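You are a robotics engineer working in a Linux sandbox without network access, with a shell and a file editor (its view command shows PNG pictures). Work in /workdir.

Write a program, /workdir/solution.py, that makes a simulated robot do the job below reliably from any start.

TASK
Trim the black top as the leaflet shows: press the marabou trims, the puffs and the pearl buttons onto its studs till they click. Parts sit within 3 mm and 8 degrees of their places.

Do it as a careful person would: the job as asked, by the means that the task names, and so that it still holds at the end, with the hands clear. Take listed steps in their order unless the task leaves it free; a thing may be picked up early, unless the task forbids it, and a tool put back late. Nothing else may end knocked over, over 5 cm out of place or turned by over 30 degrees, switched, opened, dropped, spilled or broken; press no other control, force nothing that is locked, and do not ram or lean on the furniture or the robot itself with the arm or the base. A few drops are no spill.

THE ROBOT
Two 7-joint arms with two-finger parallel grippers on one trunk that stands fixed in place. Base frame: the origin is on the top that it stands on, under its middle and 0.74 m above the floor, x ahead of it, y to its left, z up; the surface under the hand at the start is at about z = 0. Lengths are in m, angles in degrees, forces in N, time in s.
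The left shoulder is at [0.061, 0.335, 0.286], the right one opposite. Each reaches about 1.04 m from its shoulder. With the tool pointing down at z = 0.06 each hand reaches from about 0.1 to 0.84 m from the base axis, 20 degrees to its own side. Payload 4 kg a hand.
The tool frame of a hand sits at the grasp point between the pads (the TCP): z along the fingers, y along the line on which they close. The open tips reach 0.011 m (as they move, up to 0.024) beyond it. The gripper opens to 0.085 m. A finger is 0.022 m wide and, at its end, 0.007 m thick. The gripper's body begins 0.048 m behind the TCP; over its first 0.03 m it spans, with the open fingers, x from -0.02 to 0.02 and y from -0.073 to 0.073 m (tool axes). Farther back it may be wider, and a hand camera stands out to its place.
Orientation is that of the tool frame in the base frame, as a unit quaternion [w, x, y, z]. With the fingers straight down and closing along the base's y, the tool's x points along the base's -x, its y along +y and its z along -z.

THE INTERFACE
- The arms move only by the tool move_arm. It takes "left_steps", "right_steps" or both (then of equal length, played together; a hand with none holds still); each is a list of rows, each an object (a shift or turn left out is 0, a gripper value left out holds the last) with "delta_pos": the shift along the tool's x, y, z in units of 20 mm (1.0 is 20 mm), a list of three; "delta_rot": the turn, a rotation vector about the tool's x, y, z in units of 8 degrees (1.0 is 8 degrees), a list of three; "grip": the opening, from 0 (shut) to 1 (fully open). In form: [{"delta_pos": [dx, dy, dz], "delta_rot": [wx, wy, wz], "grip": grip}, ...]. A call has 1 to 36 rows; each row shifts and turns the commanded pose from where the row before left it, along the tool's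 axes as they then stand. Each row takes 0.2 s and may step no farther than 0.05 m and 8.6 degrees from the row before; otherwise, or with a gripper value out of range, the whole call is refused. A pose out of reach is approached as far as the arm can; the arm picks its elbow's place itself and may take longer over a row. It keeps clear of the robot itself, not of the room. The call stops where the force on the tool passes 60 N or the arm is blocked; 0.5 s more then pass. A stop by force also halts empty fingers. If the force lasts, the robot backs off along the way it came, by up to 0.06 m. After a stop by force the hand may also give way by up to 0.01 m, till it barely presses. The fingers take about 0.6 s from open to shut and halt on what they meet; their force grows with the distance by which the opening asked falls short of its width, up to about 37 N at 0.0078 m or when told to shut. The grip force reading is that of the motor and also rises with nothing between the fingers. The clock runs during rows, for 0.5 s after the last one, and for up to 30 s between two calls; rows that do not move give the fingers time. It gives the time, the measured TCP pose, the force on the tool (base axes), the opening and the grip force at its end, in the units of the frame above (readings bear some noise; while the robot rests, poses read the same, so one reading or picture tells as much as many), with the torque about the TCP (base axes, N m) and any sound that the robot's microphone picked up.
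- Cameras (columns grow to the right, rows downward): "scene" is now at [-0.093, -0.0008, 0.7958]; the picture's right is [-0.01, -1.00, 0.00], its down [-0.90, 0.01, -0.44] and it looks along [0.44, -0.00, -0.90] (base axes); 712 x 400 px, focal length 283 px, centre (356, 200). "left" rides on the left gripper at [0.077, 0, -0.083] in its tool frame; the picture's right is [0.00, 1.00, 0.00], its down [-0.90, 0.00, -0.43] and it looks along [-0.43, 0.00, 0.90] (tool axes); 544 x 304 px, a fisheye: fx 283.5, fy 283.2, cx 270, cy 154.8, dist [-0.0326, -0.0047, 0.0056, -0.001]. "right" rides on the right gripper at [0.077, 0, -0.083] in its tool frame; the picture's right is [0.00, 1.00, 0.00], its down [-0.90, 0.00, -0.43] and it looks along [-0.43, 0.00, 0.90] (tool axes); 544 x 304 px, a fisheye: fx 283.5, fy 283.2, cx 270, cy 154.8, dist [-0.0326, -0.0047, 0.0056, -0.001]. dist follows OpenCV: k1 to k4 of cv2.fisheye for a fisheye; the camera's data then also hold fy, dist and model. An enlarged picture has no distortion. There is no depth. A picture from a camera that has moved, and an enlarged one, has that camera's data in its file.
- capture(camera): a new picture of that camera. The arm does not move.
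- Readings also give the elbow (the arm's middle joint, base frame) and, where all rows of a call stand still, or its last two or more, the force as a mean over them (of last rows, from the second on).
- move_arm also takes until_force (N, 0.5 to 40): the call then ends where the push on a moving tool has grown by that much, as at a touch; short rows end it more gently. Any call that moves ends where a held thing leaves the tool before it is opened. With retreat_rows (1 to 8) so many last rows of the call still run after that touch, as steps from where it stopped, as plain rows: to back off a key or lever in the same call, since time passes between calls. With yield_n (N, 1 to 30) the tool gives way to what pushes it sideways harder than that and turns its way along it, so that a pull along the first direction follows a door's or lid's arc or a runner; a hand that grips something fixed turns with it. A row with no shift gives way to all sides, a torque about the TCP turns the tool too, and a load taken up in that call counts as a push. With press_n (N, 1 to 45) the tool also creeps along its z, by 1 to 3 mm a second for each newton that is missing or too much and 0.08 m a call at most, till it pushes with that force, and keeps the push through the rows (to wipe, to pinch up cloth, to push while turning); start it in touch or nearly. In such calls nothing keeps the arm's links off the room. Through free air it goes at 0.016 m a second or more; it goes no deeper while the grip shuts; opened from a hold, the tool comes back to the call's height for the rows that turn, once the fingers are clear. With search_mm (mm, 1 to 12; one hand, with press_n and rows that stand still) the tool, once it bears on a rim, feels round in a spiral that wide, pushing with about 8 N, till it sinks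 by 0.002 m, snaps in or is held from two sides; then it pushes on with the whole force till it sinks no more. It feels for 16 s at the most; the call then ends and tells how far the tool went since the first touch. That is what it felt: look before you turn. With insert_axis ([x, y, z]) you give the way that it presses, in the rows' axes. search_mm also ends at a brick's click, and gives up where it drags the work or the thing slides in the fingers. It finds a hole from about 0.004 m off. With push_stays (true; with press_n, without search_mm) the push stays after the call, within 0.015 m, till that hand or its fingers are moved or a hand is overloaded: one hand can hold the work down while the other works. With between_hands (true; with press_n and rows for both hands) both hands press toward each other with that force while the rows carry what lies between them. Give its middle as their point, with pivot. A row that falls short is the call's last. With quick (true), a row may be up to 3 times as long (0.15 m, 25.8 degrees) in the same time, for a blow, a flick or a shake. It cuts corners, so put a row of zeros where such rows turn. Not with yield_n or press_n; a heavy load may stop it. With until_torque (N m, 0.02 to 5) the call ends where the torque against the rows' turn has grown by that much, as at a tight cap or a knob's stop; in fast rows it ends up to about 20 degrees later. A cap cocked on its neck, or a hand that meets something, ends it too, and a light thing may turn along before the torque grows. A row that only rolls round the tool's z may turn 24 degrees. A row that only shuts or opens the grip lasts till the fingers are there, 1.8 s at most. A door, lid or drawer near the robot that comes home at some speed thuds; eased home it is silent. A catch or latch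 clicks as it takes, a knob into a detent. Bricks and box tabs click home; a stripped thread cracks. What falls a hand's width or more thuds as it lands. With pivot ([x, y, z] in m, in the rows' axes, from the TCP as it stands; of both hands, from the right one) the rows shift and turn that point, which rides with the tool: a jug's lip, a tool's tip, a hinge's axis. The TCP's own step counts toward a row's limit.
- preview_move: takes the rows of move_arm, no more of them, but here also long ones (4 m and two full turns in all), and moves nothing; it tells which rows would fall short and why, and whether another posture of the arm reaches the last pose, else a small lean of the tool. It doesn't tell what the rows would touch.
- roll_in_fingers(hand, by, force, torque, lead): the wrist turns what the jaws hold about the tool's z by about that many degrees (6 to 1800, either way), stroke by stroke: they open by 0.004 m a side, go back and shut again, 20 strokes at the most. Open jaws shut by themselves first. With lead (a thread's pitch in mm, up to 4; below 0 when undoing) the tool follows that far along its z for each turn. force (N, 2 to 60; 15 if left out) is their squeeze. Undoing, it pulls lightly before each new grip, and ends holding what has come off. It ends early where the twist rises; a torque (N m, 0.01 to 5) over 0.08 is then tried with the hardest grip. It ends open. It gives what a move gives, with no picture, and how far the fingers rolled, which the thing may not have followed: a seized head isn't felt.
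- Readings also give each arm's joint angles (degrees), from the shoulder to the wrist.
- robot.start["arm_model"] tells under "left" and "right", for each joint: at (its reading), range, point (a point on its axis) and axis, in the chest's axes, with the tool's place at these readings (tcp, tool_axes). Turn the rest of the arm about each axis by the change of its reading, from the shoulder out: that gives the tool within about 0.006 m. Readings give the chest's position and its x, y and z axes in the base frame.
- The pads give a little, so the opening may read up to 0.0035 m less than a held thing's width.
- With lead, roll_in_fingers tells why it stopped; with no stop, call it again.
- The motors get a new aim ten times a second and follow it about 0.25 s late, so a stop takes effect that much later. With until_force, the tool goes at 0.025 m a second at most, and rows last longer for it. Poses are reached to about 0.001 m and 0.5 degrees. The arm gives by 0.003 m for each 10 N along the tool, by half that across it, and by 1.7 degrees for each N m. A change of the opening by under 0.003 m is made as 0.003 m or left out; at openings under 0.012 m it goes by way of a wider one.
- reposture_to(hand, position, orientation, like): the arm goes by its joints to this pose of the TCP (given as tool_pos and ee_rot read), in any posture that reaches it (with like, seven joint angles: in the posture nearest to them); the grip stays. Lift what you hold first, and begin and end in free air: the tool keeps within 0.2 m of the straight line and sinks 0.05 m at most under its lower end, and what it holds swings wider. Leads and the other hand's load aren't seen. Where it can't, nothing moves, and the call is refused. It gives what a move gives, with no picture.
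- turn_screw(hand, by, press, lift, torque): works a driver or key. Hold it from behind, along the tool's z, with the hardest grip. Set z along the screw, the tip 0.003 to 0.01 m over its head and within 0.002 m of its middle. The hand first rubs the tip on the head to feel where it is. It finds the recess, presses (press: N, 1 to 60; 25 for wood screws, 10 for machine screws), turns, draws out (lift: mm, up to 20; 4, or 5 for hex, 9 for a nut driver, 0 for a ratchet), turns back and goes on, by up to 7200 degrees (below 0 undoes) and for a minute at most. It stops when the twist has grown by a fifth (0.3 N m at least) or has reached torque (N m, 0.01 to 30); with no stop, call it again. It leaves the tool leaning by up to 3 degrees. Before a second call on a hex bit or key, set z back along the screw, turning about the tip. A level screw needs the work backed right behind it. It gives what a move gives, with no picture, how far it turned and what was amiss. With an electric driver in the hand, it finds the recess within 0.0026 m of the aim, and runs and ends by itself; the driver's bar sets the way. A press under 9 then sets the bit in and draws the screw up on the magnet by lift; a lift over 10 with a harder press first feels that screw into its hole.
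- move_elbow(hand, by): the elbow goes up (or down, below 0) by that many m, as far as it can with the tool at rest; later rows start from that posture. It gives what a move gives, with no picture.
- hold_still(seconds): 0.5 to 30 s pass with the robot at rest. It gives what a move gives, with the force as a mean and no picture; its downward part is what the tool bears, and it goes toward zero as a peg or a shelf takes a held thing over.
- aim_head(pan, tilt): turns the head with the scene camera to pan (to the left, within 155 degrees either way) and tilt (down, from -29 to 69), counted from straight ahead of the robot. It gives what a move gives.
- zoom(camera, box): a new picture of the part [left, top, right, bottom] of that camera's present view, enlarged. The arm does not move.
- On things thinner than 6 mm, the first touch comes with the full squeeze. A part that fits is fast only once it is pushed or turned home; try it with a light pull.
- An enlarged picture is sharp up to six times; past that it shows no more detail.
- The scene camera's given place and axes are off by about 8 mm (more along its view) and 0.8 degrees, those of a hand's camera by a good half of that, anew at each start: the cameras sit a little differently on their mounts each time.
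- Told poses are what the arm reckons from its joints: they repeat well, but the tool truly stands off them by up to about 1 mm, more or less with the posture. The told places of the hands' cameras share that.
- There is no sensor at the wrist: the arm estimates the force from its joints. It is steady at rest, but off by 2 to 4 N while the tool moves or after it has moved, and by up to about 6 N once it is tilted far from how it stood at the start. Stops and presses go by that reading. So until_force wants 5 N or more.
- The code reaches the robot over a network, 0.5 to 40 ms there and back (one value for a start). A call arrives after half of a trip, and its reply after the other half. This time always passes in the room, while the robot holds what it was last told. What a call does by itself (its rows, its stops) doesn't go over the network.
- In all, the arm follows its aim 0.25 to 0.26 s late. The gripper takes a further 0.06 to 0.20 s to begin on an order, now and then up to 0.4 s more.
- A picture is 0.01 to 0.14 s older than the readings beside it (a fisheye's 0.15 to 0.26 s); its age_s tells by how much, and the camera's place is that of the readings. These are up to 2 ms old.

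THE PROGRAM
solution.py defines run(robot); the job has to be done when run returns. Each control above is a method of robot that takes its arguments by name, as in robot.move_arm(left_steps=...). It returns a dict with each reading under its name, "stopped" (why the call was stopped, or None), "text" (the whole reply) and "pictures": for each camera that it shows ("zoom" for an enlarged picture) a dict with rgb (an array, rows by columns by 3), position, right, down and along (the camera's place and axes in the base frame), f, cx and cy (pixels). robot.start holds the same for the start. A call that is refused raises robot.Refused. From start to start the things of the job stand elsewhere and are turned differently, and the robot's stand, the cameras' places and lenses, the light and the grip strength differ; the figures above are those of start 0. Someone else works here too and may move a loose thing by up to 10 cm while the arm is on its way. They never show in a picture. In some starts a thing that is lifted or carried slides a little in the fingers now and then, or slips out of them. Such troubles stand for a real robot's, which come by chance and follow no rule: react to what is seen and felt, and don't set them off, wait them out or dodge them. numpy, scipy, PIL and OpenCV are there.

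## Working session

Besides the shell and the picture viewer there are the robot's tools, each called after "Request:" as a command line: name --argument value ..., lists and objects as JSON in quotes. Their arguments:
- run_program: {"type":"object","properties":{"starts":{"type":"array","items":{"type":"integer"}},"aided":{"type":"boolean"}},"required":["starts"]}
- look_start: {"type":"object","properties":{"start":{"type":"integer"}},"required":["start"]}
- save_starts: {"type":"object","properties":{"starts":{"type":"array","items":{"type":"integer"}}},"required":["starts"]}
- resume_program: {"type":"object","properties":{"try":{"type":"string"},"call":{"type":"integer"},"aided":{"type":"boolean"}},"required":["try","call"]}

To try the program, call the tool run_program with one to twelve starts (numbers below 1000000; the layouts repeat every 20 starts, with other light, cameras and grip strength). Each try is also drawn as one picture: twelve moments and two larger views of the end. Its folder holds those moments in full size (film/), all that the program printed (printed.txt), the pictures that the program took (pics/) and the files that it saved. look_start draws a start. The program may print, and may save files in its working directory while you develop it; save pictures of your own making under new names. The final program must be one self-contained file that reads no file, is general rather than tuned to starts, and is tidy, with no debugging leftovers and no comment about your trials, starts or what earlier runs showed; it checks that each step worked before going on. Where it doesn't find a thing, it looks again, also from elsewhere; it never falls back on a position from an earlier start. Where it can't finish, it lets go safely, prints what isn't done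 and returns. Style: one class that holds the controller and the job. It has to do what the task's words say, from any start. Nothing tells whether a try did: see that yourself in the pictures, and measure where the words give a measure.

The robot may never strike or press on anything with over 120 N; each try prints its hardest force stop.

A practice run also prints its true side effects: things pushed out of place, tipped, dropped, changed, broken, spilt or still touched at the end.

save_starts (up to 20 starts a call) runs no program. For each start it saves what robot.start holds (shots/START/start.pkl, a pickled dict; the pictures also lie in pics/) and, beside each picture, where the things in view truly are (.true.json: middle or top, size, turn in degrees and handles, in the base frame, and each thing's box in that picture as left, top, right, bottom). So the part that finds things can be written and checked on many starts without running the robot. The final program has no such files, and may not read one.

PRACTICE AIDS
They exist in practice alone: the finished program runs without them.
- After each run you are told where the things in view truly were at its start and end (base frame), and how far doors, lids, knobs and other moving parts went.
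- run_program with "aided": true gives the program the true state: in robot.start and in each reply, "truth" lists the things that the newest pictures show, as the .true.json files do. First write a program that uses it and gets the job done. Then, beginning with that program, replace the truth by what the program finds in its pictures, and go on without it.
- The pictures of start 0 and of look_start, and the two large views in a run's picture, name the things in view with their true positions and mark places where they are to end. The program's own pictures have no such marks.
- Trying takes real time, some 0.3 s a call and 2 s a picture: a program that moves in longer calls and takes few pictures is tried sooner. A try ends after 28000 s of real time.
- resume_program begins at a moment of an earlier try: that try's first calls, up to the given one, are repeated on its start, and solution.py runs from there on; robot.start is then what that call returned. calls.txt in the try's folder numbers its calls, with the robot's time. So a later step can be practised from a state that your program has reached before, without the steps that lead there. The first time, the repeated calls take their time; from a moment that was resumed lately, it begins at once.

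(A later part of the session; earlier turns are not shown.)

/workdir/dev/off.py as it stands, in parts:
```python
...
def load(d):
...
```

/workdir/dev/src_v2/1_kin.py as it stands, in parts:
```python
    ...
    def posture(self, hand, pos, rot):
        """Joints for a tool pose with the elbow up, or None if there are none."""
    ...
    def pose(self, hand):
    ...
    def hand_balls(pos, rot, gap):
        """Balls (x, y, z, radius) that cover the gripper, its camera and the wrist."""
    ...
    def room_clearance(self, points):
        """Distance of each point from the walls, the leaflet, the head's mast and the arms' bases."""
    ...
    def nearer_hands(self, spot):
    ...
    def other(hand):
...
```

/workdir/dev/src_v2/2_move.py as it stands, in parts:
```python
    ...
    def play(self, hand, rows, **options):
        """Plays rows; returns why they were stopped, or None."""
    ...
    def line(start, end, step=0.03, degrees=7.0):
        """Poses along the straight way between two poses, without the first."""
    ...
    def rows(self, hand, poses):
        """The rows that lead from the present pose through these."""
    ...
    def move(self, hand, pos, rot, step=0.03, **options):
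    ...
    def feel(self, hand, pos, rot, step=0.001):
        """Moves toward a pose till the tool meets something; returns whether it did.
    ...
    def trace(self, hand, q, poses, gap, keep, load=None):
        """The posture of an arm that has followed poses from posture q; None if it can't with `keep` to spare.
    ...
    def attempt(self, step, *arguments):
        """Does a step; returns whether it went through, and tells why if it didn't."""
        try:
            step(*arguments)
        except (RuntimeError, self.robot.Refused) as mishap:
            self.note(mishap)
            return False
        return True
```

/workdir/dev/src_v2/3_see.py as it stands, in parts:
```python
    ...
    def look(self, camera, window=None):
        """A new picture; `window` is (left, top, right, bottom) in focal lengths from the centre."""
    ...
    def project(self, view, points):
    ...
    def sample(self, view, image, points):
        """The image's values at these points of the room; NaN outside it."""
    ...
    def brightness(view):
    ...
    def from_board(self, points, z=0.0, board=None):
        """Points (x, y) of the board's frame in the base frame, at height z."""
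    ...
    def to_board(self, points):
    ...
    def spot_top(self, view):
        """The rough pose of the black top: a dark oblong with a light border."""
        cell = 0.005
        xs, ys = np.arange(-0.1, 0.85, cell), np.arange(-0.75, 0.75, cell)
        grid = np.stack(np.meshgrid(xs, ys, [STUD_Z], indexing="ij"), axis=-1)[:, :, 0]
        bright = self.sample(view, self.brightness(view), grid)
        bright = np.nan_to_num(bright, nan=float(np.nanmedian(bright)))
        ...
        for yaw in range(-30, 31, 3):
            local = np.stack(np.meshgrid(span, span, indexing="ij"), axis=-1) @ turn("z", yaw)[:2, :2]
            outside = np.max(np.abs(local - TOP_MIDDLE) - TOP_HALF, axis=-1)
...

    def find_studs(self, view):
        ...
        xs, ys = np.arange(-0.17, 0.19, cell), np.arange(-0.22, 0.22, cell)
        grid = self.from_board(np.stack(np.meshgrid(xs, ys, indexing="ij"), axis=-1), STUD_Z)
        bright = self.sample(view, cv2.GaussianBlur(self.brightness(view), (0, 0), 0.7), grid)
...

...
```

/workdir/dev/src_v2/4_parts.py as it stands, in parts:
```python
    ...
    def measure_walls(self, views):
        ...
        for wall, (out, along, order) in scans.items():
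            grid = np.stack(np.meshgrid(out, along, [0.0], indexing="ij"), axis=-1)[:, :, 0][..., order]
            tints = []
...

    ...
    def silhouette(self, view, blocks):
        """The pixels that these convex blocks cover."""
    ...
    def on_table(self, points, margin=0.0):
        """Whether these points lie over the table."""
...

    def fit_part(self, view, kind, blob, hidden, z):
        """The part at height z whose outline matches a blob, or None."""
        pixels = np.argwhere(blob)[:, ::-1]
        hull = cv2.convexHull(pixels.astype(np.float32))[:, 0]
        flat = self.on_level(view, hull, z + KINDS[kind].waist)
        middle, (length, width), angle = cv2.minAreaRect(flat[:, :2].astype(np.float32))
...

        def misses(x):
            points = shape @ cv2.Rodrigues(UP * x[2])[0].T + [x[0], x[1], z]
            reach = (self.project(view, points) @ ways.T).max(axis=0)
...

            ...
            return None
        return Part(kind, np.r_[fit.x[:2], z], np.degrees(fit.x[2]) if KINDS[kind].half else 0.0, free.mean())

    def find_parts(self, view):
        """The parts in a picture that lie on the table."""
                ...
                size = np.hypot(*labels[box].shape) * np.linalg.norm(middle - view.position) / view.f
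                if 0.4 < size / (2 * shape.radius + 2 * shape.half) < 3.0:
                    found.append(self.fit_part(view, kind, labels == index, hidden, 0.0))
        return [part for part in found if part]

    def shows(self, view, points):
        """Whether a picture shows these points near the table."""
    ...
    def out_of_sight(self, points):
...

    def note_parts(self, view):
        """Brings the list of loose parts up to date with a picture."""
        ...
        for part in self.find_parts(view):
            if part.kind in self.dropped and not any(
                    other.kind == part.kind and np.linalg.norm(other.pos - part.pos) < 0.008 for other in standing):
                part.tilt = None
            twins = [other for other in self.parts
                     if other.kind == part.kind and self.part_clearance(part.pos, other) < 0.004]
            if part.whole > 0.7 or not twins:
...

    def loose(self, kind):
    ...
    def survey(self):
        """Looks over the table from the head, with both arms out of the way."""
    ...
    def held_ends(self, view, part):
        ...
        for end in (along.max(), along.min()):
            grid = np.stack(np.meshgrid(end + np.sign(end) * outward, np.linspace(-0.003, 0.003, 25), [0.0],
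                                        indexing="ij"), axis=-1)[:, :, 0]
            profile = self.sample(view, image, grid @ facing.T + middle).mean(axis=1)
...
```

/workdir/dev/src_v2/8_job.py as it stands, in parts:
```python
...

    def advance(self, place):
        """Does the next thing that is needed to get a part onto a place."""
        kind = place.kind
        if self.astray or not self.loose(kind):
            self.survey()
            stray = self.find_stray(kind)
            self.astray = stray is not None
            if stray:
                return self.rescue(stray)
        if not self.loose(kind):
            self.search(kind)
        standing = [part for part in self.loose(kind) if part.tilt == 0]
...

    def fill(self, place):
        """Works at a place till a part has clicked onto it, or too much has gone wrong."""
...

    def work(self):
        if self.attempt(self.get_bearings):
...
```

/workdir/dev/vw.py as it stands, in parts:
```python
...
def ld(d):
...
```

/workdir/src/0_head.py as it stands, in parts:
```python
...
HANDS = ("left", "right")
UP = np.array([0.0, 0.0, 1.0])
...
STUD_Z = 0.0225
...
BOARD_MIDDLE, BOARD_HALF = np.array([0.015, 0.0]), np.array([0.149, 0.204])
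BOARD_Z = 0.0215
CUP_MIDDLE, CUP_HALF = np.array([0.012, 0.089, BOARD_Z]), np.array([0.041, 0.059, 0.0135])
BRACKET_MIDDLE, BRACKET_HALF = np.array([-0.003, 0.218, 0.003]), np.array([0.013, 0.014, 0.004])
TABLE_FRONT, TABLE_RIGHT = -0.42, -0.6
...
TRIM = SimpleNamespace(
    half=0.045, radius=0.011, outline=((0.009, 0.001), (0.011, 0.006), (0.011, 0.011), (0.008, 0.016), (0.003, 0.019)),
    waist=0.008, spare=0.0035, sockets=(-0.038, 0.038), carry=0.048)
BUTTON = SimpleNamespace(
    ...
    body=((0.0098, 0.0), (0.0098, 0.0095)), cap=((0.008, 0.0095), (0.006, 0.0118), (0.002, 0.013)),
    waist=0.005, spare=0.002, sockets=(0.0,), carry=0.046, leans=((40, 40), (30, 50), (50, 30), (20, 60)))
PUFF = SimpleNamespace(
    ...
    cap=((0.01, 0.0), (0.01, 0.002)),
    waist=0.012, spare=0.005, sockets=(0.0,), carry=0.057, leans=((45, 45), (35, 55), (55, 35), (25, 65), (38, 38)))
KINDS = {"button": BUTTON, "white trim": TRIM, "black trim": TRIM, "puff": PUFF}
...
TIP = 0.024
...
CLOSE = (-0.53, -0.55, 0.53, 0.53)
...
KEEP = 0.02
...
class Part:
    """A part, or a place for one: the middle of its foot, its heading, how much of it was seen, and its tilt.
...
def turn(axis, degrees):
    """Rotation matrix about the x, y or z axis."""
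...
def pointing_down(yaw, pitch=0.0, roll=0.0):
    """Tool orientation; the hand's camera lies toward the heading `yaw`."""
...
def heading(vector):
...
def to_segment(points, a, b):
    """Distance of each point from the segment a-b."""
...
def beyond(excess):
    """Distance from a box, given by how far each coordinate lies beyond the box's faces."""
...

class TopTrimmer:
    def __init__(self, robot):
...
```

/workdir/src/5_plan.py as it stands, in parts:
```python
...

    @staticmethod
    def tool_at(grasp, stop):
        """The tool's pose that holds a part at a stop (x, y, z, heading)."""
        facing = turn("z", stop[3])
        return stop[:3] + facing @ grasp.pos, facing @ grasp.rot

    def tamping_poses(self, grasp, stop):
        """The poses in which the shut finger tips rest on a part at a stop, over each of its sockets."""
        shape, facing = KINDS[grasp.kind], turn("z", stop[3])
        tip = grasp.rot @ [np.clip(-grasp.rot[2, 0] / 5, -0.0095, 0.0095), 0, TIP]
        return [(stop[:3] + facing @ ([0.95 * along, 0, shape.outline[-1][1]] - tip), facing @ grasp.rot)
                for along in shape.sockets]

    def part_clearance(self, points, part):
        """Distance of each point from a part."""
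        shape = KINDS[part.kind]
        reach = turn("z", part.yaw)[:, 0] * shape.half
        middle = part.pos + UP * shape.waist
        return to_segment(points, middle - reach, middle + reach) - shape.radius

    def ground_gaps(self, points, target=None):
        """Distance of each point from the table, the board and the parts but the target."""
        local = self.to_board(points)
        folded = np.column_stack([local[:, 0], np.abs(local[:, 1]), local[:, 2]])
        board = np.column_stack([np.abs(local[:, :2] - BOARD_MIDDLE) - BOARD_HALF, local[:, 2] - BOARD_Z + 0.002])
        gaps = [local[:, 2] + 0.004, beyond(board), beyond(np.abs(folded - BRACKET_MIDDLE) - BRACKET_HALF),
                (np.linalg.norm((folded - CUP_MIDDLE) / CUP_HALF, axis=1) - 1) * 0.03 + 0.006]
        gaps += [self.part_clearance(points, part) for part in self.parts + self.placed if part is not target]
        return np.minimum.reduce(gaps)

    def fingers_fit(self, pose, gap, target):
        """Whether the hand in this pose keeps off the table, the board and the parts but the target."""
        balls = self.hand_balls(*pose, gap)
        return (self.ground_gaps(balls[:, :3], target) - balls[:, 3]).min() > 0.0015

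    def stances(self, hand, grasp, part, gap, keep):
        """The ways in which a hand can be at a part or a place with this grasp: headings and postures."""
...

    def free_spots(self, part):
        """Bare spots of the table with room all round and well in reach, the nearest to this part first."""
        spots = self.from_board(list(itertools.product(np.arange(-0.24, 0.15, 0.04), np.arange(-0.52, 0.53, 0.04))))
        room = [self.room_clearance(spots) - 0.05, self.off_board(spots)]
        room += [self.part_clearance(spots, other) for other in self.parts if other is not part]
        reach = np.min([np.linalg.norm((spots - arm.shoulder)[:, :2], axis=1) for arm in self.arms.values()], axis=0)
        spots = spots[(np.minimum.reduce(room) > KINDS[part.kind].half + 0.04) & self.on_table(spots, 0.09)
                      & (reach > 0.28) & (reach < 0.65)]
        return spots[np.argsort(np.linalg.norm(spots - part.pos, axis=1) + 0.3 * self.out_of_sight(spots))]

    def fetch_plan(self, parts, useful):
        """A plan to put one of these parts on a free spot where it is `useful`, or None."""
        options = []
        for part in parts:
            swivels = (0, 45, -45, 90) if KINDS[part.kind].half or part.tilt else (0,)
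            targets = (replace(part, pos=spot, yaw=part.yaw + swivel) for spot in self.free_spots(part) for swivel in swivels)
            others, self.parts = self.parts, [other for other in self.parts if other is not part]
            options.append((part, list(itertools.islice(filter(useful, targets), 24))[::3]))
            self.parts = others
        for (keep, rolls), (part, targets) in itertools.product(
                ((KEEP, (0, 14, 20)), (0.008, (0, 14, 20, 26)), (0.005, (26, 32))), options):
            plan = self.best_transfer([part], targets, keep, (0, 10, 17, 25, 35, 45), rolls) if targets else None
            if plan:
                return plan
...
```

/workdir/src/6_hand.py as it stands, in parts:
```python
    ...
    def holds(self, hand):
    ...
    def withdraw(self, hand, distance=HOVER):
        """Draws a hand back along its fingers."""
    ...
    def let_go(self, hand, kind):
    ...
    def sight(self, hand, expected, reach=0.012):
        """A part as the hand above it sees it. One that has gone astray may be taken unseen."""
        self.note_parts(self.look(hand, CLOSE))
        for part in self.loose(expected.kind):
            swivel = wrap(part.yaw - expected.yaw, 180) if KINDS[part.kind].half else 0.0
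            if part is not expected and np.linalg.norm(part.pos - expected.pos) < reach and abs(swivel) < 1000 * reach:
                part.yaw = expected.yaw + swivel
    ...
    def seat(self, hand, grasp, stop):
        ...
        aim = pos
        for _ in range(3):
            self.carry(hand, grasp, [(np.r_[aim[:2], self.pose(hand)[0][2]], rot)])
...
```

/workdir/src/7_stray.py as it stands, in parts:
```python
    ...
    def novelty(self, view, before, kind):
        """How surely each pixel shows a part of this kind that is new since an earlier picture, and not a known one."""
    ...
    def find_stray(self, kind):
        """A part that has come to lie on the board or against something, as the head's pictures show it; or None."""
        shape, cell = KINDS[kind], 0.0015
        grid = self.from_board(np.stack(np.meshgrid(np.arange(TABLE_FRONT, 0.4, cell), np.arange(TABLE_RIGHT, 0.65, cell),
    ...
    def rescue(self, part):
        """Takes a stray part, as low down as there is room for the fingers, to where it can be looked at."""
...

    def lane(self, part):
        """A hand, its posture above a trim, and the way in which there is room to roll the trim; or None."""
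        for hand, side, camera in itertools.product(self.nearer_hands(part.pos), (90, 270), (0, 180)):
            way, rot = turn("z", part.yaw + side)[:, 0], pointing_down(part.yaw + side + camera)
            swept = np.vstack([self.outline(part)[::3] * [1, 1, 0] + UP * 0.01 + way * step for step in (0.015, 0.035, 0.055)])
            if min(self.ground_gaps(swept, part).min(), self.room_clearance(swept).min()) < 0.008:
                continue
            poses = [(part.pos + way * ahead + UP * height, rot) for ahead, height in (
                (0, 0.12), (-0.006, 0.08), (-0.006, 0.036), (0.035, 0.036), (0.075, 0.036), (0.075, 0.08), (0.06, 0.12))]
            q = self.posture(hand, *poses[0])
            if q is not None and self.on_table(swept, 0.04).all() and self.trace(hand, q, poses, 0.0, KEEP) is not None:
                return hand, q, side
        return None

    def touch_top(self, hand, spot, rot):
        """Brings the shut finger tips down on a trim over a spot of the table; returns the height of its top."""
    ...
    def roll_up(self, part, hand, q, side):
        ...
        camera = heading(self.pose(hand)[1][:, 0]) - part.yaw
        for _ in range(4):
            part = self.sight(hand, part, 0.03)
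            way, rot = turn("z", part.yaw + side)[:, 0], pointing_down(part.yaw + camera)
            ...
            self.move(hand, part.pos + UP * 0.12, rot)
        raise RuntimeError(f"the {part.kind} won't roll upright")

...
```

```bash
cd /workdir/dev; cat vw.py off.py; python3 - <<'E'
import pickle,numpy as np
for run,idx in (('024_start11',range(28,47)),('024_start0',range(42,58))):
    d=pickle.load(open(f'../runs/{run}/data.pkl','rb'))
    for i in idx:
        v=d['views'][i]; print(run,i,v['camera'],[np.round(p['pos'][:2],3).tolist() for p in v['parts'] if p['kind']=='button'])
E
```

```text
# vw.py cols size run:index ... : contact sheet of logged views with masks
from off import *
def ld(d):
    d=glob.glob('/workdir/runs/'+d.replace('s','_start'))[0]; s,t,V,D=load(d); t.room=NS(**D['room']); t.guess=None
    return t,V
if __name__=='__main__':
    cols,size=int(sys.argv[1]),int(sys.argv[2]); ims=[]; C={}
    for a in sys.argv[3:]:
        d,idx=a.split(':')
        if d not in C:
            C[d]=ld(d)
        t,V=C[d]
        for i in idx.split(','):
            m=i.endswith('m'); v=V[int(i.rstrip('m'))]; im=v.rgb[...,::-1].copy()
            if m:
                for u in V[1:7]: t.read_colours(u)
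                t.read_colours(v); h=v.hidden|v.board; im[h]=im[h]*0.6+[60,0,0]
                for k,c in zip(v.masks,[(0,255,255),(255,255,0),(0,0,255),(255,0,255)]): im[v.masks[k]&~v.hidden]=im[v.masks[k]&~v.hidden]*.5+np.array(c)*.5
                print(d,i,[(p.kind,p.pos[:2].round(4).tolist(),round(p.yaw),round(p.whole,2)) for p in t.find_parts(v)])
            k=size/max(im.shape[:2]); im=cv2.resize(im,None,fx=k,fy=k,interpolation=cv2.INTER_AREA); o=np.zeros((size,size,3),'u1'); o[:im.shape[0],:im.shape[1]]=im[:size,:size]
            cv2.putText(o,f'{d}:{i}',(3,12),0,.4,(0,0,255)); ims.append(o)
    ims+=[ims[0]*0]*(-len(ims)%cols)
    cv2.imwrite('/workdir/v/a.png',np.vstack([np.hstack(ims[i:i+cols]) for i in range(0,len(ims),cols)]))
import sys,pickle,json,glob,numpy as np,cv2,importlib
from types import SimpleNamespace as NS
src=''.join(open(f).read() for f in sorted(glob.glob('/workdir/src/*.py')))
S=NS(); g={'__name__':__name__}; exec(compile(src,'src','exec'),g); globals().update({k:v for k,v in g.items() if not k.startswith('__')})
np.set_printoptions(precision=4,suppress=True,linewidth=170)
def mk(s): return TopTrimmer(NS(start=pickle.load(open(f'/workdir/shots/{s%20}/start.pkl','rb')),Refused=ValueError))
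def truth(s):
    th={}
    for c in ('scene','left','right'):
        for t in json.load(open(f'/workdir/shots/{s%20}/pics/000_{c}.true.json'))['things']: th[(t['name'],tuple(t['centre']))]=t
    return list(th.values())
def load(d):
    s=int(d.split('start')[1]); t=mk(s); D=pickle.load(open(d+'/data.pkl','rb')); t.board=D['board']; t.mount=D['mount']
    return s,t,[NS(**v) for v in D['views']],D
024_start11 28 left [[0.594, -0.297], [0.57, -0.354], [0.51, -0.279]]
024_start11 29 left [[0.594, -0.297], [0.57, -0.354], [0.51, -0.279]]
024_start11 30 right [[0.594, -0.297], [0.57, -0.354], [0.51, -0.279]]
024_start11 31 right [[0.594, -0.297], [0.57, -0.354], [0.51, -0.279]]
024_start11 32 right [[0.594, -0.297], [0.57, -0.354], [0.51, -0.279]]
024_start11 33 right [[0.594, -0.297], [0.571, -0.355], [0.511, -0.28]]
024_start11 34 right [[0.594, -0.297], [0.511, -0.28], [0.571, -0.354]]
024_start11 35 right [[0.594, -0.297], [0.511, -0.28], [0.571, -0.354]]
024_start11 36 right [[0.594, -0.297], [0.511, -0.28], [0.571, -0.354]]
024_start11 37 right [[0.594, -0.297], [0.511, -0.28], [0.571, -0.354]]
024_start11 38 right [[0.594, -0.297], [0.511, -0.28], [0.571, -0.354]]
024_start11 39 right [[0.594, -0.297], [0.511, -0.28], [0.571, -0.354]]
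024_start11 40 right [[0.594, -0.297], [0.51, -0.278], [0.571, -0.354]]
024_start11 41 right [[0.571, -0.354], [0.595, -0.298], [0.511, -0.279]]
024_start11 42 right [[0.594, -0.298], [0.51, -0.279], [0.571, -0.354]]
024_start11 43 right [[0.594, -0.297], [0.51, -0.279], [0.571, -0.354]]
024_start11 44 right [[0.594, -0.297], [0.51, -0.279], [0.571, -0.354]]
024_start11 45 right [[0.594, -0.297], [0.51, -0.278], [0.571, -0.354]]
024_start11 46 right [[0.571, -0.354], [0.594, -0.298]]
024_start0 42 right [[0.635, -0.393], [0.49, -0.41], [0.352, -0.41]]
024_start0 43 right [[0.635, -0.393], [0.49, -0.41], [0.352, -0.41]]
024_start0 44 right [[0.635, -0.393], [0.49, -0.41], [0.352, -0.41]]
024_start0 45 right [[0.635, -0.393], [0.49, -0.41], [0.352, -0.41]]
024_start0 46 right [[0.635, -0.393], [0.49, -0.41], [0.352, -0.41]]
024_start0 47 right [[0.635, -0.393], [0.49, -0.41], [0.352, -0.41]]
024_start0 48 left [[0.635, -0.393], [0.49, -0.41], [0.352, -0.41]]
024_start0 49 right [[0.635, -0.393], [0.49, -0.41], [0.352, -0.41]]
024_start0 50 right [[0.635, -0.393], [0.352, -0.41], [0.49, -0.413]]
024_start0 51 right [[0.635, -0.393], [0.352, -0.41], [0.49, -0.413]]
024_start0 52 right [[0.635, -0.393], [0.352, -0.41], [0.49, -0.413]]
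024_start0 53 right [[0.635, -0.393], [0.352, -0.41], [0.49, -0.413]]
024_start0 54 right [[0.635, -0.393], [0.491, -0.41], [0.354, -0.411]]
024_start0 55 right [[0.635, -0.393], [0.353, -0.411], [0.492, -0.41]]
024_start0 56 right [[0.635, -0.393], [0.353, -0.411], [0.492, -0.41]]
024_start0 57 right [[0.635, -0.393], [0.353, -0.411], [0.491, -0.41]]
```

```bash
cd /workdir/dev; python3 vw.py 4 400 024s11:29,29m 024s0:58,58m 024s5:33,33m,30,30m
```

```text
024s11 29m []
024s0 58m [('button', [0.4919, -0.4103], 0, np.float64(1.0)), ('button', [0.3424, -0.3668], 0, np.float64(1.0)), ('black trim', [0.2521, -0.3935], 59, np.float64(0.53))]
024s5 33m [('white trim', [0.3448, 0.214], 13, np.float64(0.56))]
024s5 30m [('white trim', [0.3551, 0.1741], 13, np.float64(1.0))]
```

View /workdir/v/a.png

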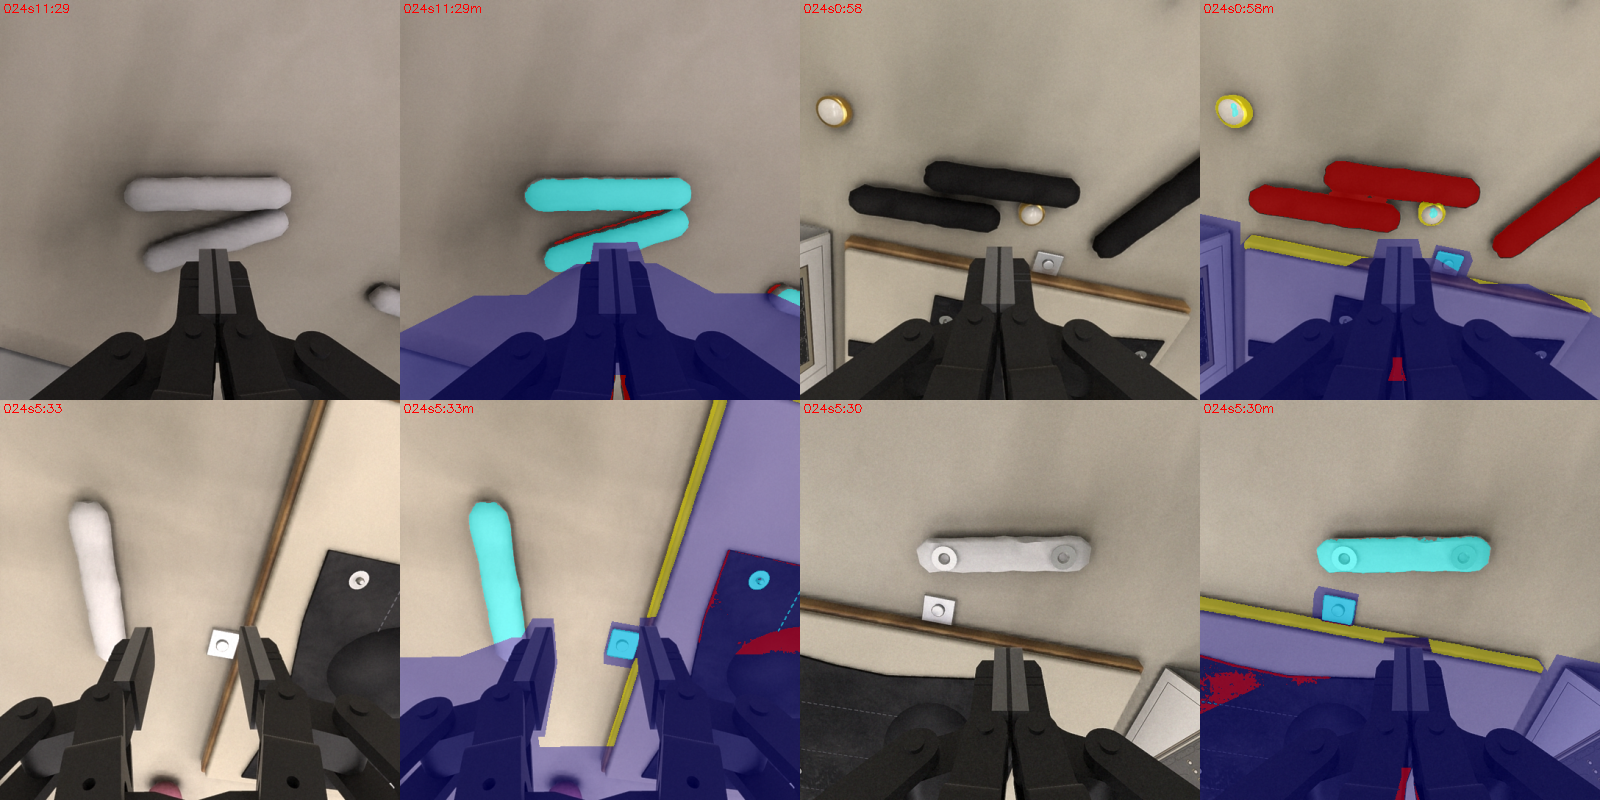

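```bash
cd /workdir/dev; cat t15.py; cat > t18.py <<'E'
from vw import *
cases=[('019s9',106,112,(0.283,-0.078,53)),('019s11',68,77,(0.277,-0.111,94)),('019s9',56,63,None)]
ims=[]
for d,b,a,tr in cases:
    t,V=ld(d); v,w=V[a+2],V[b+2]
    if tr is None:
        print([(x['name'],x['centre'],x['yaw'],x['tilt']) for x in v.truth if 'trim' in x['name']]); 
        x=[x for x in v.truth if 'marabou trim' in x['name'] and x['tilt']>0 or ('marabou trim' in x['name'] and abs(abs(x['yaw'])-90)>5 and x['centre'][2]>.02)][0]; tr=(*x['centre'][:2],x['yaw'])
    cell=.0005; xs=np.arange(-.1,.1,cell); grid=np.stack(np.meshgrid(tr[0]+xs,tr[1]+xs,[.032],indexing='ij'),-1)[:,:,0]
    L=[np.log(cv2.GaussianBlur(s.rgb.astype(np.float32).mean(axis=2),(0,0),1.0)+6) for s in (v,w)]
    a_,b_=(t.sample(v,l,grid) for l in L); df=a_-b_; df-=np.nanmedian(df)
    row=[np.nan_to_num((a_-2.5)*120),np.nan_to_num((b_-2.5)*120),np.nan_to_num(128+df*120)]
    row=[cv2.cvtColor(np.clip(r,0,255).astype('u1'),cv2.COLOR_GRAY2BGR) for r in row]
    e=turn('z',tr[2])[:2,0]*.045/cell
    for s in (1,-1): cv2.circle(row[2],(int(200+s*e[1]),int(200+s*e[0])),22,(0,0,255),1)
    ims.append(np.hstack(row))
cv2.imwrite('/workdir/v/a.png',np.vstack(ims))
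E
python3 t18.py
```

```text
from vw import *
ims=[]
for d,a,b in (('019s9',108,114),('019s11',70,79),('019s9',58,65)):
    t,V=ld(d); row=[]
    cell=.0008; grid=t.from_board(np.stack(np.meshgrid(np.arange(0.02,-.2,-cell),np.arange(.22,-.22,-cell),indexing='ij'),-1),.03)
    A,B=(t.sample(V[i],np.log(cv2.GaussianBlur(V[i].rgb.astype('f4'),(0,0),1.0)+6),grid) for i in (a,b))
    print(V[a].camera,V[b].camera,V[a].rgb.shape,V[a].f)
    row=[np.clip((A-2.5)*130,0,255),np.clip((B-2.5)*130,0,255),np.clip(128+(B-A-np.nanmedian(B-A))*400,0,255)]
    ims.append(np.nan_to_num(np.hstack(row))[...,::-1].astype('u1'))
cv2.imwrite('../v/a.png',np.vstack(ims))
[('marabou trim', [0.44, -0.117, 0.032], -90.0, 0), ('marabou trim', [0.44, 0.117, 0.032], -90.0, 0), ('marabou trim', [0.44, 0.0, 0.032], 90.0, 0), ('marabou trim', [0.371, -0.335, 0.01], 107.0, 0), ('marabou trim', [0.557, -0.495, 0.01], -79.0, 0), ('marabou trim', [0.257, 0.117, 0.032], -90.0, 0)]Traceback (most recent call last):
  File "/workdir/dev/t18.py", line 8, in <module>
    x=[x for x in v.truth if 'marabou trim' in x['name'] and x['tilt']>0 or ('marabou trim' in x['name'] and abs(abs(x['yaw'])-90)>5 and x['centre'][2]>.02)][0]; tr=(*x['centre'][:2],x['yaw'])
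      ~~~~~~~~~~~~~~~~~~~~~~~~~~~~~~~~~~~~~~~~~~~~~~~~~~~~~~~~~~~~~~~~~~~~~~~~~~~~~~~~~~~~~~~~~~~~~~~~~~~~~~~~~~~~~~~~~~~~~~~~~~~~~~~~~~~~~~~~~~~~~~~~~~~~~~~^^^
IndexError: list index out of range
```

View /workdir/v/a.png

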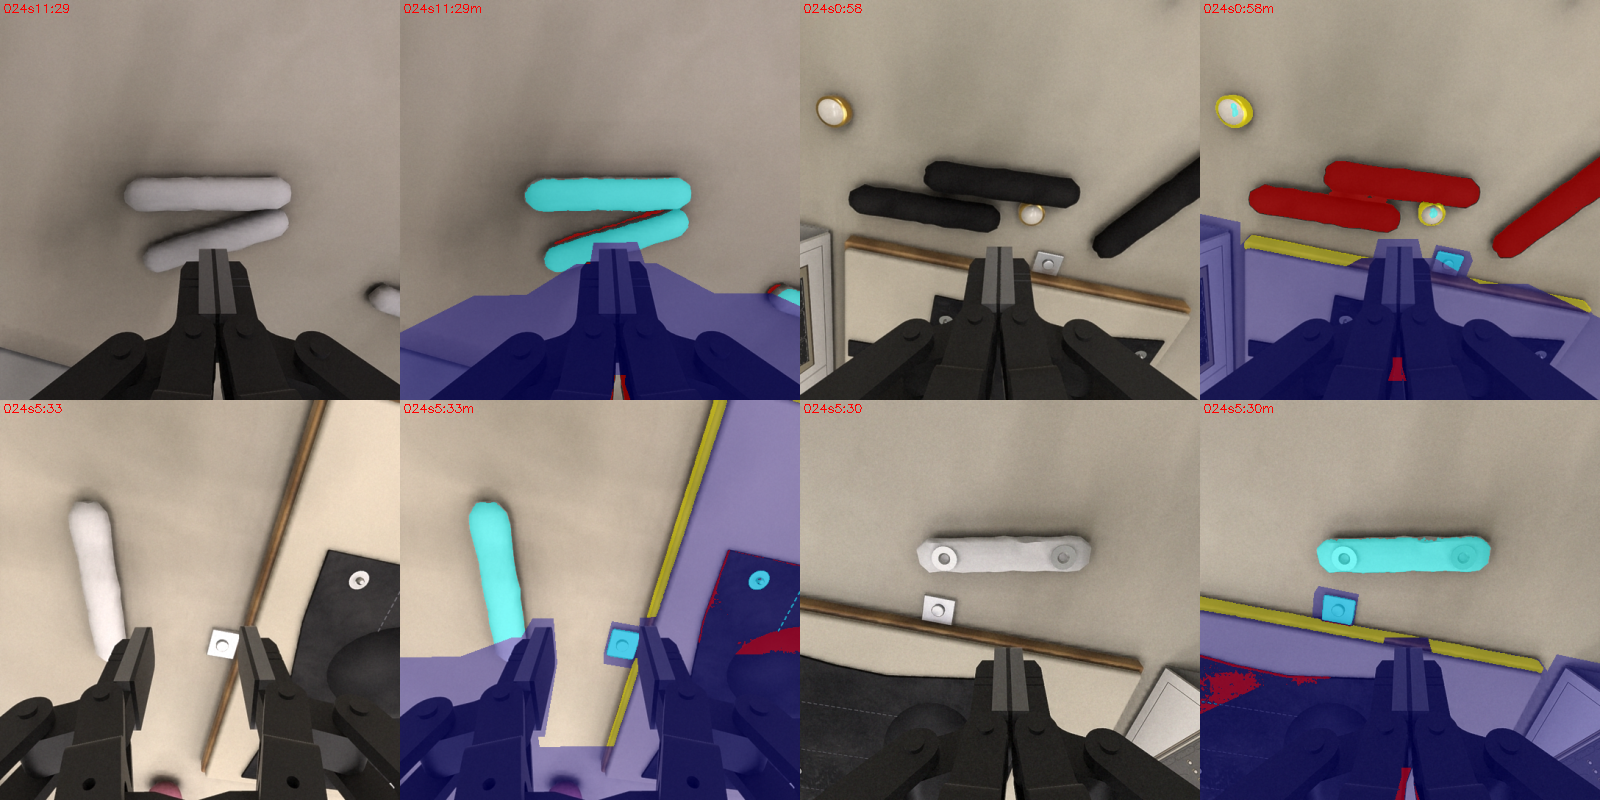

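```bash
cd /workdir/dev; sed -i 's/56,63,None/56,63,(0.257,0.117,90)/' t18.py; python3 t18.py
```

```text
(no output)
```

View /workdir/v/a.png

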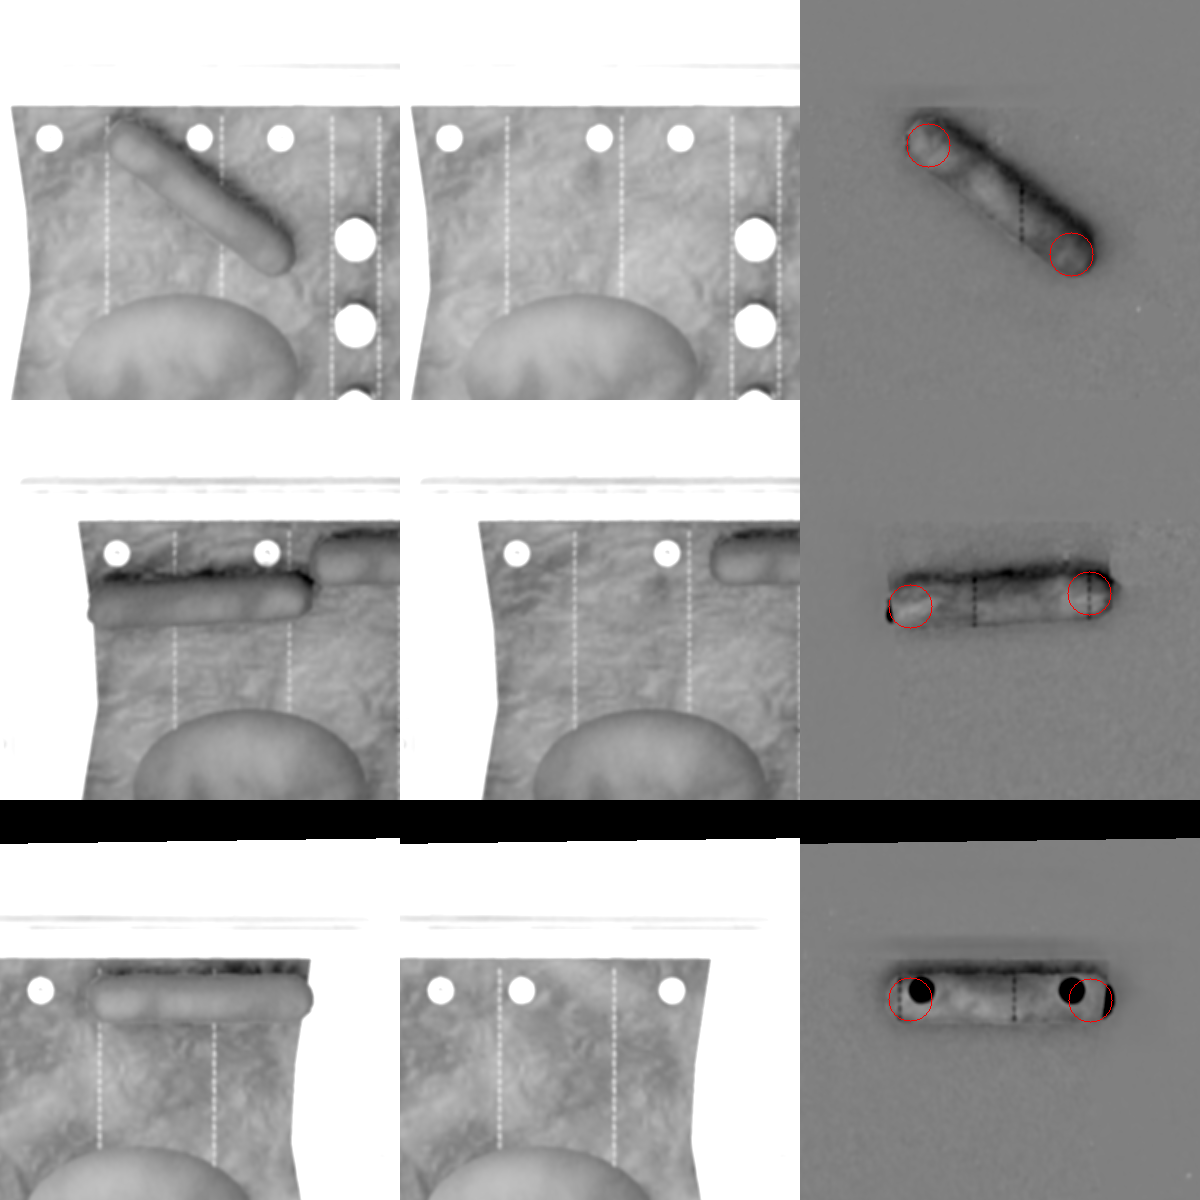

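```bash
cd /workdir
cat > dev/ed.py <<'E'
def sub(f,a,b,n=1):
    f='/workdir/src/'+f; s=open(f).read(); assert s.count(a)>=1,(f,a); open(f,'w').write(s.replace(a,b) if n==0 else s.replace(a,b,n))
def cut(f,a,b,new=''):
    f='/workdir/src/'+f; s=open(f).read(); i=s.index(a); j=s.index(b,i) if b else len(s); open(f,'w').write(s[:i]+new+s[j:])
E
cd dev; python3 - <<'E'
from ed import *
sub('0_head.py','''class TopTrimmer:''','''def lattice(xs, ys, z=0.0):
    """A level grid of points."""
    return np.stack(np.meshgrid(xs, ys, [z], indexing="ij"), axis=-1)[:, :, 0]


class TopTrimmer:''')
sub('3_see.py','np.stack(np.meshgrid(xs, ys, [STUD_Z], indexing="ij"), axis=-1)[:, :, 0]','lattice(xs, ys, STUD_Z)')
sub('3_see.py','np.stack(np.meshgrid(span, span, indexing="ij"), axis=-1) @','lattice(span, span)[..., :2] @')
sub('3_see.py','np.stack(np.meshgrid(xs, ys, indexing="ij"), axis=-1), STUD_Z','lattice(xs, ys)[..., :2], STUD_Z')
f='4_parts.py'
sub(f,'np.stack(np.meshgrid(out, along, [0.0], indexing="ij"), axis=-1)[:, :, 0][..., order]','lattice(out, along)[..., order]')
sub(f,'''np.stack(np.meshgrid(end + np.sign(end) * outward, np.linspace(-0.003, 0.003, 25), [0.0],
                                        indexing="ij"), axis=-1)[:, :, 0]''','lattice(end + np.sign(end) * outward, np.linspace(-0.003, 0.003, 25))')
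sub(f,'''    def find_parts(self, view):''','''    @staticmethod
    def match_shape(kind, grid, layers):
        """The best score of a part's shape on maps over a grid, and the part that has it.

        A layer is a map, a band of distances outward from the part's edge, and the weight of the map's mean there.
        """
        shape, step = KINDS[kind], grid[1, 0] - grid[0, 0]
        count = int((shape.half + shape.radius + 0.006) / np.linalg.norm(step))
        span = np.arange(-count, count + 1) * np.linalg.norm(step)
        matches = []
        for yaw in range(0, 180, 3) if shape.half else (0,):
            reach = turn("z", yaw)[:, 0] * shape.half
            outward = to_segment(lattice(span, span), -reach, reach) - shape.radius
            score = 0.0
            for image, near, far, weight in layers:
                band = (outward > near) & (outward < far)
                score = score + cv2.filter2D(np.float32(image), -1, np.float32(band * weight / band.sum()))
            matches.append((score.max(), Part(kind, grid.reshape(-1, 3)[score.argmax()].copy(), heading(step) + yaw)))
        return max(matches, key=lambda match: match[0])

    def split_blob(self, view, kind, blob, middle):
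        """The parts that make up a blob, if it is one of several that touch."""
        span = np.arange(-0.13, 0.13, 0.0012)
        grid = middle + lattice(span, span)
        left = np.nan_to_num(self.sample(view, np.float32(blob), grid))
        area, parts = left.sum(), []
        while len(parts) < 3 and left.sum() > 0.25 * area:
            score, part = self.match_shape(kind, grid, [(left, -1, -0.001, 1), (left, 0.002, 0.006, -0.5)])
            if score < 0.65:
                break
            parts.append(replace(part, pos=part.pos * [1, 1, 0], whole=0.75))
            left[self.part_clearance(grid, parts[-1]) < 0.002] = 0
        return parts if len(parts) > 1 and left.sum() < 0.25 * area else []

    def find_parts(self, view):''')
sub(f,'''                if 0.4 < size / (2 * shape.radius + 2 * shape.half) < 3.0:
                    found.append(self.fit_part(view, kind, labels == index, hidden, 0.0))
        return [part for part in found if part]''','''                if 0.4 < size / (2 * shape.radius + 2 * shape.half) < 3.5:
                    part = self.fit_part(view, kind, labels == index, hidden)
                    found += [part] if part else self.split_blob(view, kind, labels == index, middle)
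        return found''')
sub(f,'''hidden, z):
        """The part at height z whose''','''hidden):
        """The part on the table whose''')
sub(f,'hull, z + KINDS[kind].waist','hull, KINDS[kind].waist')
sub(f,'+ [x[0], x[1], z]','+ [x[0], x[1], 0.0]'); sub(f,'np.r_[fit.x[:2], z]','np.r_[fit.x[:2], 0.0]')
cut(f,'    def note_parts','            if part.kind in self.dropped and not any','''    def is_gone(self, view, part):
        """Whether a picture shows the spot where a part lay, and little of its colour there."""
        outline = self.outline(part)
        return (self.shows(view, outline).mean() > 0.75
                and view.masks[part.kind][self.silhouette(view, [outline]) & ~view.hidden].mean() < KINDS[part.kind].cover)

    def note_parts(self, view):
        """Brings the list of loose parts up to date with a picture."""
        standing = [part for part in self.parts if part.tilt == 0]
        self.parts = [part for part in self.parts if not self.is_gone(view, part)]
        for part in self.find_parts(view):
''')
sub(f,'''            twins = [other for other in self.parts
                     if other.kind == part.kind and self.part_clearance(part.pos, other) < 0.004]''','''            twins = [other for other in self.loose(part.kind) if self.part_clearance(part.pos, other) < 0.004]''')
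sub('0_head.py','carry=0.048','cover=0.6, carry=0.048'); sub('0_head.py','carry=0.046','cover=0.1, carry=0.046'); sub('0_head.py','carry=0.057','cover=0.5, carry=0.057')
f='5_plan.py'
cut(f,'    def ground_gaps','    def stances','''    def obstacle_gaps(self, points, target):
        """Distance of each point from the board and the parts but the target."""
        local = self.to_board(points)
        folded = np.column_stack([local[:, 0], np.abs(local[:, 1]), local[:, 2]])
        board = np.column_stack([np.abs(local[:, :2] - BOARD_MIDDLE) - BOARD_HALF, local[:, 2] - BOARD_Z + 0.002])
        gaps = [beyond(board), beyond(np.abs(folded - BRACKET_MIDDLE) - BRACKET_HALF),
                (np.linalg.norm((folded - CUP_MIDDLE) / CUP_HALF, axis=1) - 1) * 0.03 + 0.006]
        gaps += [self.part_clearance(points, part) for part in self.parts + self.placed if part is not target]
        return np.minimum.reduce(gaps)

    def fingers_fit(self, pose, gap, target):
        """Whether the hand in this pose keeps off the table, the board and the parts but the target."""
        balls = self.hand_balls(*pose, gap)
        return (np.minimum(self.obstacle_gaps(balls[:, :3], target), balls[:, 2] + 0.004) - balls[:, 3]).min() > 0.0015

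    def leeway(self, part, target):
        """How much bare table there is all round a part, if the target weren't there."""
        shape = KINDS[part.kind]
        spine = part.pos + UP * shape.waist + np.linspace(-1, 1, 7)[:, None] * turn("z", part.yaw)[:, 0] * shape.half
        gaps = np.minimum(self.obstacle_gaps(spine, target), self.room_clearance(spine))
        return (gaps.min() - shape.radius) * self.on_table(spine, 0.05).all()

''')
cut(f,'    def free_spots','        for (keep, rolls), (part','''    def free_spots(self, part):
        """Ways to lay a part on bare table well in reach: the near and roomy ones first."""
        spots = self.from_board(list(itertools.product(np.arange(-0.28, 0.19, 0.04), np.arange(-0.52, 0.53, 0.04))))
        reach = np.min([np.linalg.norm((spots - arm.shoulder)[:, :2], axis=1) for arm in self.arms.values()], axis=0)
        spots = spots[(self.room_clearance(spots) > 0.09) & self.on_table(spots, 0.09) & (reach > 0.27) & (reach < 0.65)]
        options = []
        for spot, unseen in zip(spots, self.out_of_sight(spots)):
            for swivel in (0, 45, -45, 90) if KINDS[part.kind].half or part.tilt else (0,):
                target = replace(part, pos=spot, yaw=part.yaw + swivel)
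                room = self.leeway(target, part)
                if room > 0.02:
                    options.append((np.linalg.norm(spot - part.pos) + 0.3 * unseen + 8 * max(0.045 - room, 0), target))
        return [target for _, target in sorted(options, key=lambda option: option[0])]

    def fetch_plan(self, parts, useful):
        """A plan to put one of these parts on a free spot where it is `useful`, or None."""
        options = []
        for part in parts:
            targets = self.free_spots(part)
            others, self.parts = self.parts, [other for other in self.parts if other is not part]
            options.append((part, list(itertools.islice(filter(useful, targets), 24))[::3]))
            self.parts = others
''')
f='6_hand.py'
sub(f,'''        self.note_parts(self.look(hand, CLOSE))
        for part in self.loose(expected.kind):''','''        self.note_parts(self.look(hand, CLOSE))
        self.parts = [part for part in self.parts if part is not expected]
        for part in self.loose(expected.kind):''')
sub(f,'if part is not expected and np.linalg.norm(part.pos - expected.pos) < reach','if np.linalg.norm(part.pos - expected.pos) < reach')
f='7_stray.py'
cut(f,'        shape, cell = KINDS[kind], 0.0015','        for _ in range(3):','''        grid = self.from_board(lattice(np.arange(TABLE_FRONT, 0.4, 0.0015), np.arange(TABLE_RIGHT, 0.65, 0.0015))[..., :2], 0.025)
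        evidence = shade = np.zeros(grid.shape[:2], np.float32)
        for view, before in zip(self.overview, self.before):
            seen = self.sample(view, self.novelty(view, before, kind).astype(np.float32), grid)
            bright = self.sample(view, cv2.GaussianBlur(self.brightness(view), (0, 0), 1.0), grid)
            evidence, shade = np.where(np.isnan(seen), evidence, seen), np.where(np.isnan(seen), shade, bright)
        score, part = self.match_shape(kind, grid, [(evidence, -1, -0.002, 1)])
        self.score = score
        if score < 0.35:
            return None
        if kind == "black trim":
            # On the black cloth its shadow is all that is new; the trim itself shows by its dark edge.
            near = ndimage.find_objects(np.int8(np.linalg.norm(grid - part.pos, axis=2) < 0.085))[0]
            level = np.median(shade[self.part_clearance(grid - UP * TRIM.waist, replace(part, pos=part.pos - UP * 2 * TRIM.waist)) < 0])
            shade = np.clip(shade[near] - level, -0.4, 0.25)
            part = self.match_shape(kind, grid[near], [
                (evidence[near], -1, -0.002, 1), (shade, -0.007, -0.003, 3), (shade, -0.0005, 0.002, -3)])[1]
        shape, pixel, part.tilt = KINDS[kind], self.project(self.scene_view, part.pos), None
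''')
sub(f,'level = np.median(shade[self.part_clearance(grid - UP * TRIM.waist, replace(part, pos=part.pos - UP * 2 * TRIM.waist)) < 0])','level = np.median(shade[self.part_clearance(grid + UP * TRIM.waist, part) < 0])')
cut(f,'    def lane','    def touch_top','''    def lane(self, part):
        """A hand, its posture above a trim, and the side toward which there is room to roll the trim; or None."""
        for hand, side, camera in itertools.product(self.nearer_hands(part.pos), (90, 270), (0, 180)):
            way, rot = turn("z", part.yaw + side)[:, 0], pointing_down(part.yaw + side + camera)
            if min(self.leeway(replace(part, pos=part.pos + way * step), part) for step in np.arange(1, 6) * 0.015) < 0.005:
                continue
            poses = [(part.pos + way * ahead + UP * height, rot) for ahead, height in (
                (0, 0.12), (-0.008, 0.08), (-0.008, 0.033), (0.035, 0.033), (0.08, 0.033), (0.08, 0.08), (0.06, 0.12))]
            q = self.posture(hand, *poses[0]) if self.fingers_fit(poses[2], 0.0, part) else None
            if q is not None and self.trace(hand, q, poses, 0.0, KEEP) is not None:
                return hand, q, side
        return None

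''')
cut(f,'        for _ in range(4):\n            part = self.sight','        raise RuntimeError(f"the {part.kind} won\'t roll','''        for _ in range(7):
            part = self.sight(hand, part, 0.03)
            way, rot = turn("z", part.yaw + side)[:, 0], pointing_down(part.yaw + camera)
            excess = self.touch_top(hand, part.pos - 0.008 * way, rot) - TRIM.outline[-1][1]
            if -0.002 < excess < 0.0013:
                part.tilt = 0
                return self.withdraw(hand)
            if excess < 0:
                self.move(hand, self.pose(hand)[0] + UP * 0.012, rot)
                self.touch_top(hand, part.pos + 0.013 * way, rot)
            start = self.pose(hand)[0] - UP * 0.0015
            stroke = 0.014 * way - 0.0045 * UP if excess < 0 else 0.035 * way - 0.001 * UP
            self.play(hand, self.rows(hand, self.line((start, rot), (start + stroke, rot), 0.002)))
            part.pos = part.pos + 0.6 * stroke * [1, 1, 0]
            self.move(hand, self.pose(hand)[0] + UP * 0.02, rot)
            self.move(hand, part.pos + UP * 0.12, rot)
''')
sub('2_move.py','except (RuntimeError, self.robot.Refused) as mishap:','except Exception as mishap:')
f='8_job.py'
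cut(f,'    def advance','        if not self.loose(kind):\n            self.search','''    def advance(self, place):
        """Does the next thing that is needed to get a part onto a place."""
        kind = place.kind
        if self.astray or not self.loose(kind):
            self.survey()
            stray = self.find_stray(kind)
            self.astray = stray is not None
            if stray:
                return self.rescue(stray)
''')
cut(f,'    def fill','    def work','''    def recover(self, kind):
        """After a mishap: sets down what a hand still holds, lifts the hands clear and looks over the table."""
        for hand in HANDS:
            pos, rot = self.pose(hand)
            if self.holds(hand) and self.state[hand + "_grip_force"] > 10:
                self.feel(hand, np.r_[pos[:2], TIP], rot, 0.002)
                self.let_go(hand, kind)
                self.dropped.add(kind)
                self.astray = True
            elif pos[2] < 0.08:
                self.withdraw(hand)
        self.survey()

    def fill(self, place):
        """Works at a place till a part has clicked onto it, or too much has gone wrong."""
        self.survey()
        self.before, self.misses, mishaps = self.overview, [], 0
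        for _ in range(30):
            if not self.attempt(self.advance, place):
                self.attempt(self.recover, place.kind)
                mishaps += 1
            if place in self.placed or mishaps > 10:
                break

''')
E
cat > t19.py <<'E'
from vw import *
import time
cases=[('019s9',106,112,(0.283,-0.078,53)),('019s11',68,77,(0.277,-0.111,94)),('019s9',56,63,(0.257,0.117,90))]
for d,b,a,tr in cases:
    t,V=ld(d); t.overview=V[a:a+3]; t.before=V[b:b+3]; t.scene_view=V[a+2]
    t.parts=[Part(**p) for p in V[a+2].parts]; t.placed=[Part(**p) for p in V[a+2].placed]
    t0=time.time(); p=t.find_stray('black trim'); print(p,round(t.score,2),tr,time.time()-t0)
E
python3 t19.py; python3 vw.py 4 400 024s11:29m 024s0:58m,57m,56m
```

```text
Part(kind='black trim', pos=array([ 0.2821, -0.0779,  0.0215]), yaw=np.float64(50.941983570649), whole=1.0, tilt=None) 0.98 (0.283, -0.078, 53) 1.6662421226501465
Part(kind='black trim', pos=array([ 0.2778, -0.1113,  0.0215]), yaw=np.float64(93.09016224350253), whole=1.0, tilt=None) 0.97 (0.277, -0.111, 94) 1.6297240257263184
Part(kind='black trim', pos=array([0.2555, 0.1158, 0.0215]), yaw=np.float64(89.94198357064847), whole=1.0, tilt=None) 0.95 (0.257, 0.117, 90) 1.570044994354248
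024s11 29m [('white trim', [0.4267, 0.4084], 27, 0.75), ('white trim', [0.4063, 0.4408], 45, 0.75)]
024s0 58m [('button', [0.4919, -0.4103], 0, np.float64(1.0)), ('button', [0.3424, -0.3668], 0, np.float64(1.0)), ('black trim', [0.2521, -0.3935], 59, np.float64(0.53)), ('black trim', [0.3698, -0.3857], 6, 0.75), ('black trim', [0.4226, -0.3533], 3, 0.75)]
024s0 57m [('button', [0.3444, -0.3876], 0, np.float64(1.0)), ('button', [0.4911, -0.4097], 0, np.float64(1.0)), ('black trim', [0.2529, -0.3937], 60, np.float64(0.64)), ('black trim', [0.4216, -0.3527], 4, np.float64(1.0)), ('black trim', [0.3745, -0.4013], 14, np.float64(1.0))]
024s0 56m [('button', [0.3533, -0.4108], 0, np.float64(1.0)), ('button', [0.4914, -0.4103], 0, np.float64(1.0)), ('black trim', [0.252, -0.3935], 58, np.float64(0.56)), ('black trim', [0.4214, -0.353], 4, np.float64(1.0)), ('black trim', [0.3838, -0.42], 21, np.float64(1.0))]
```

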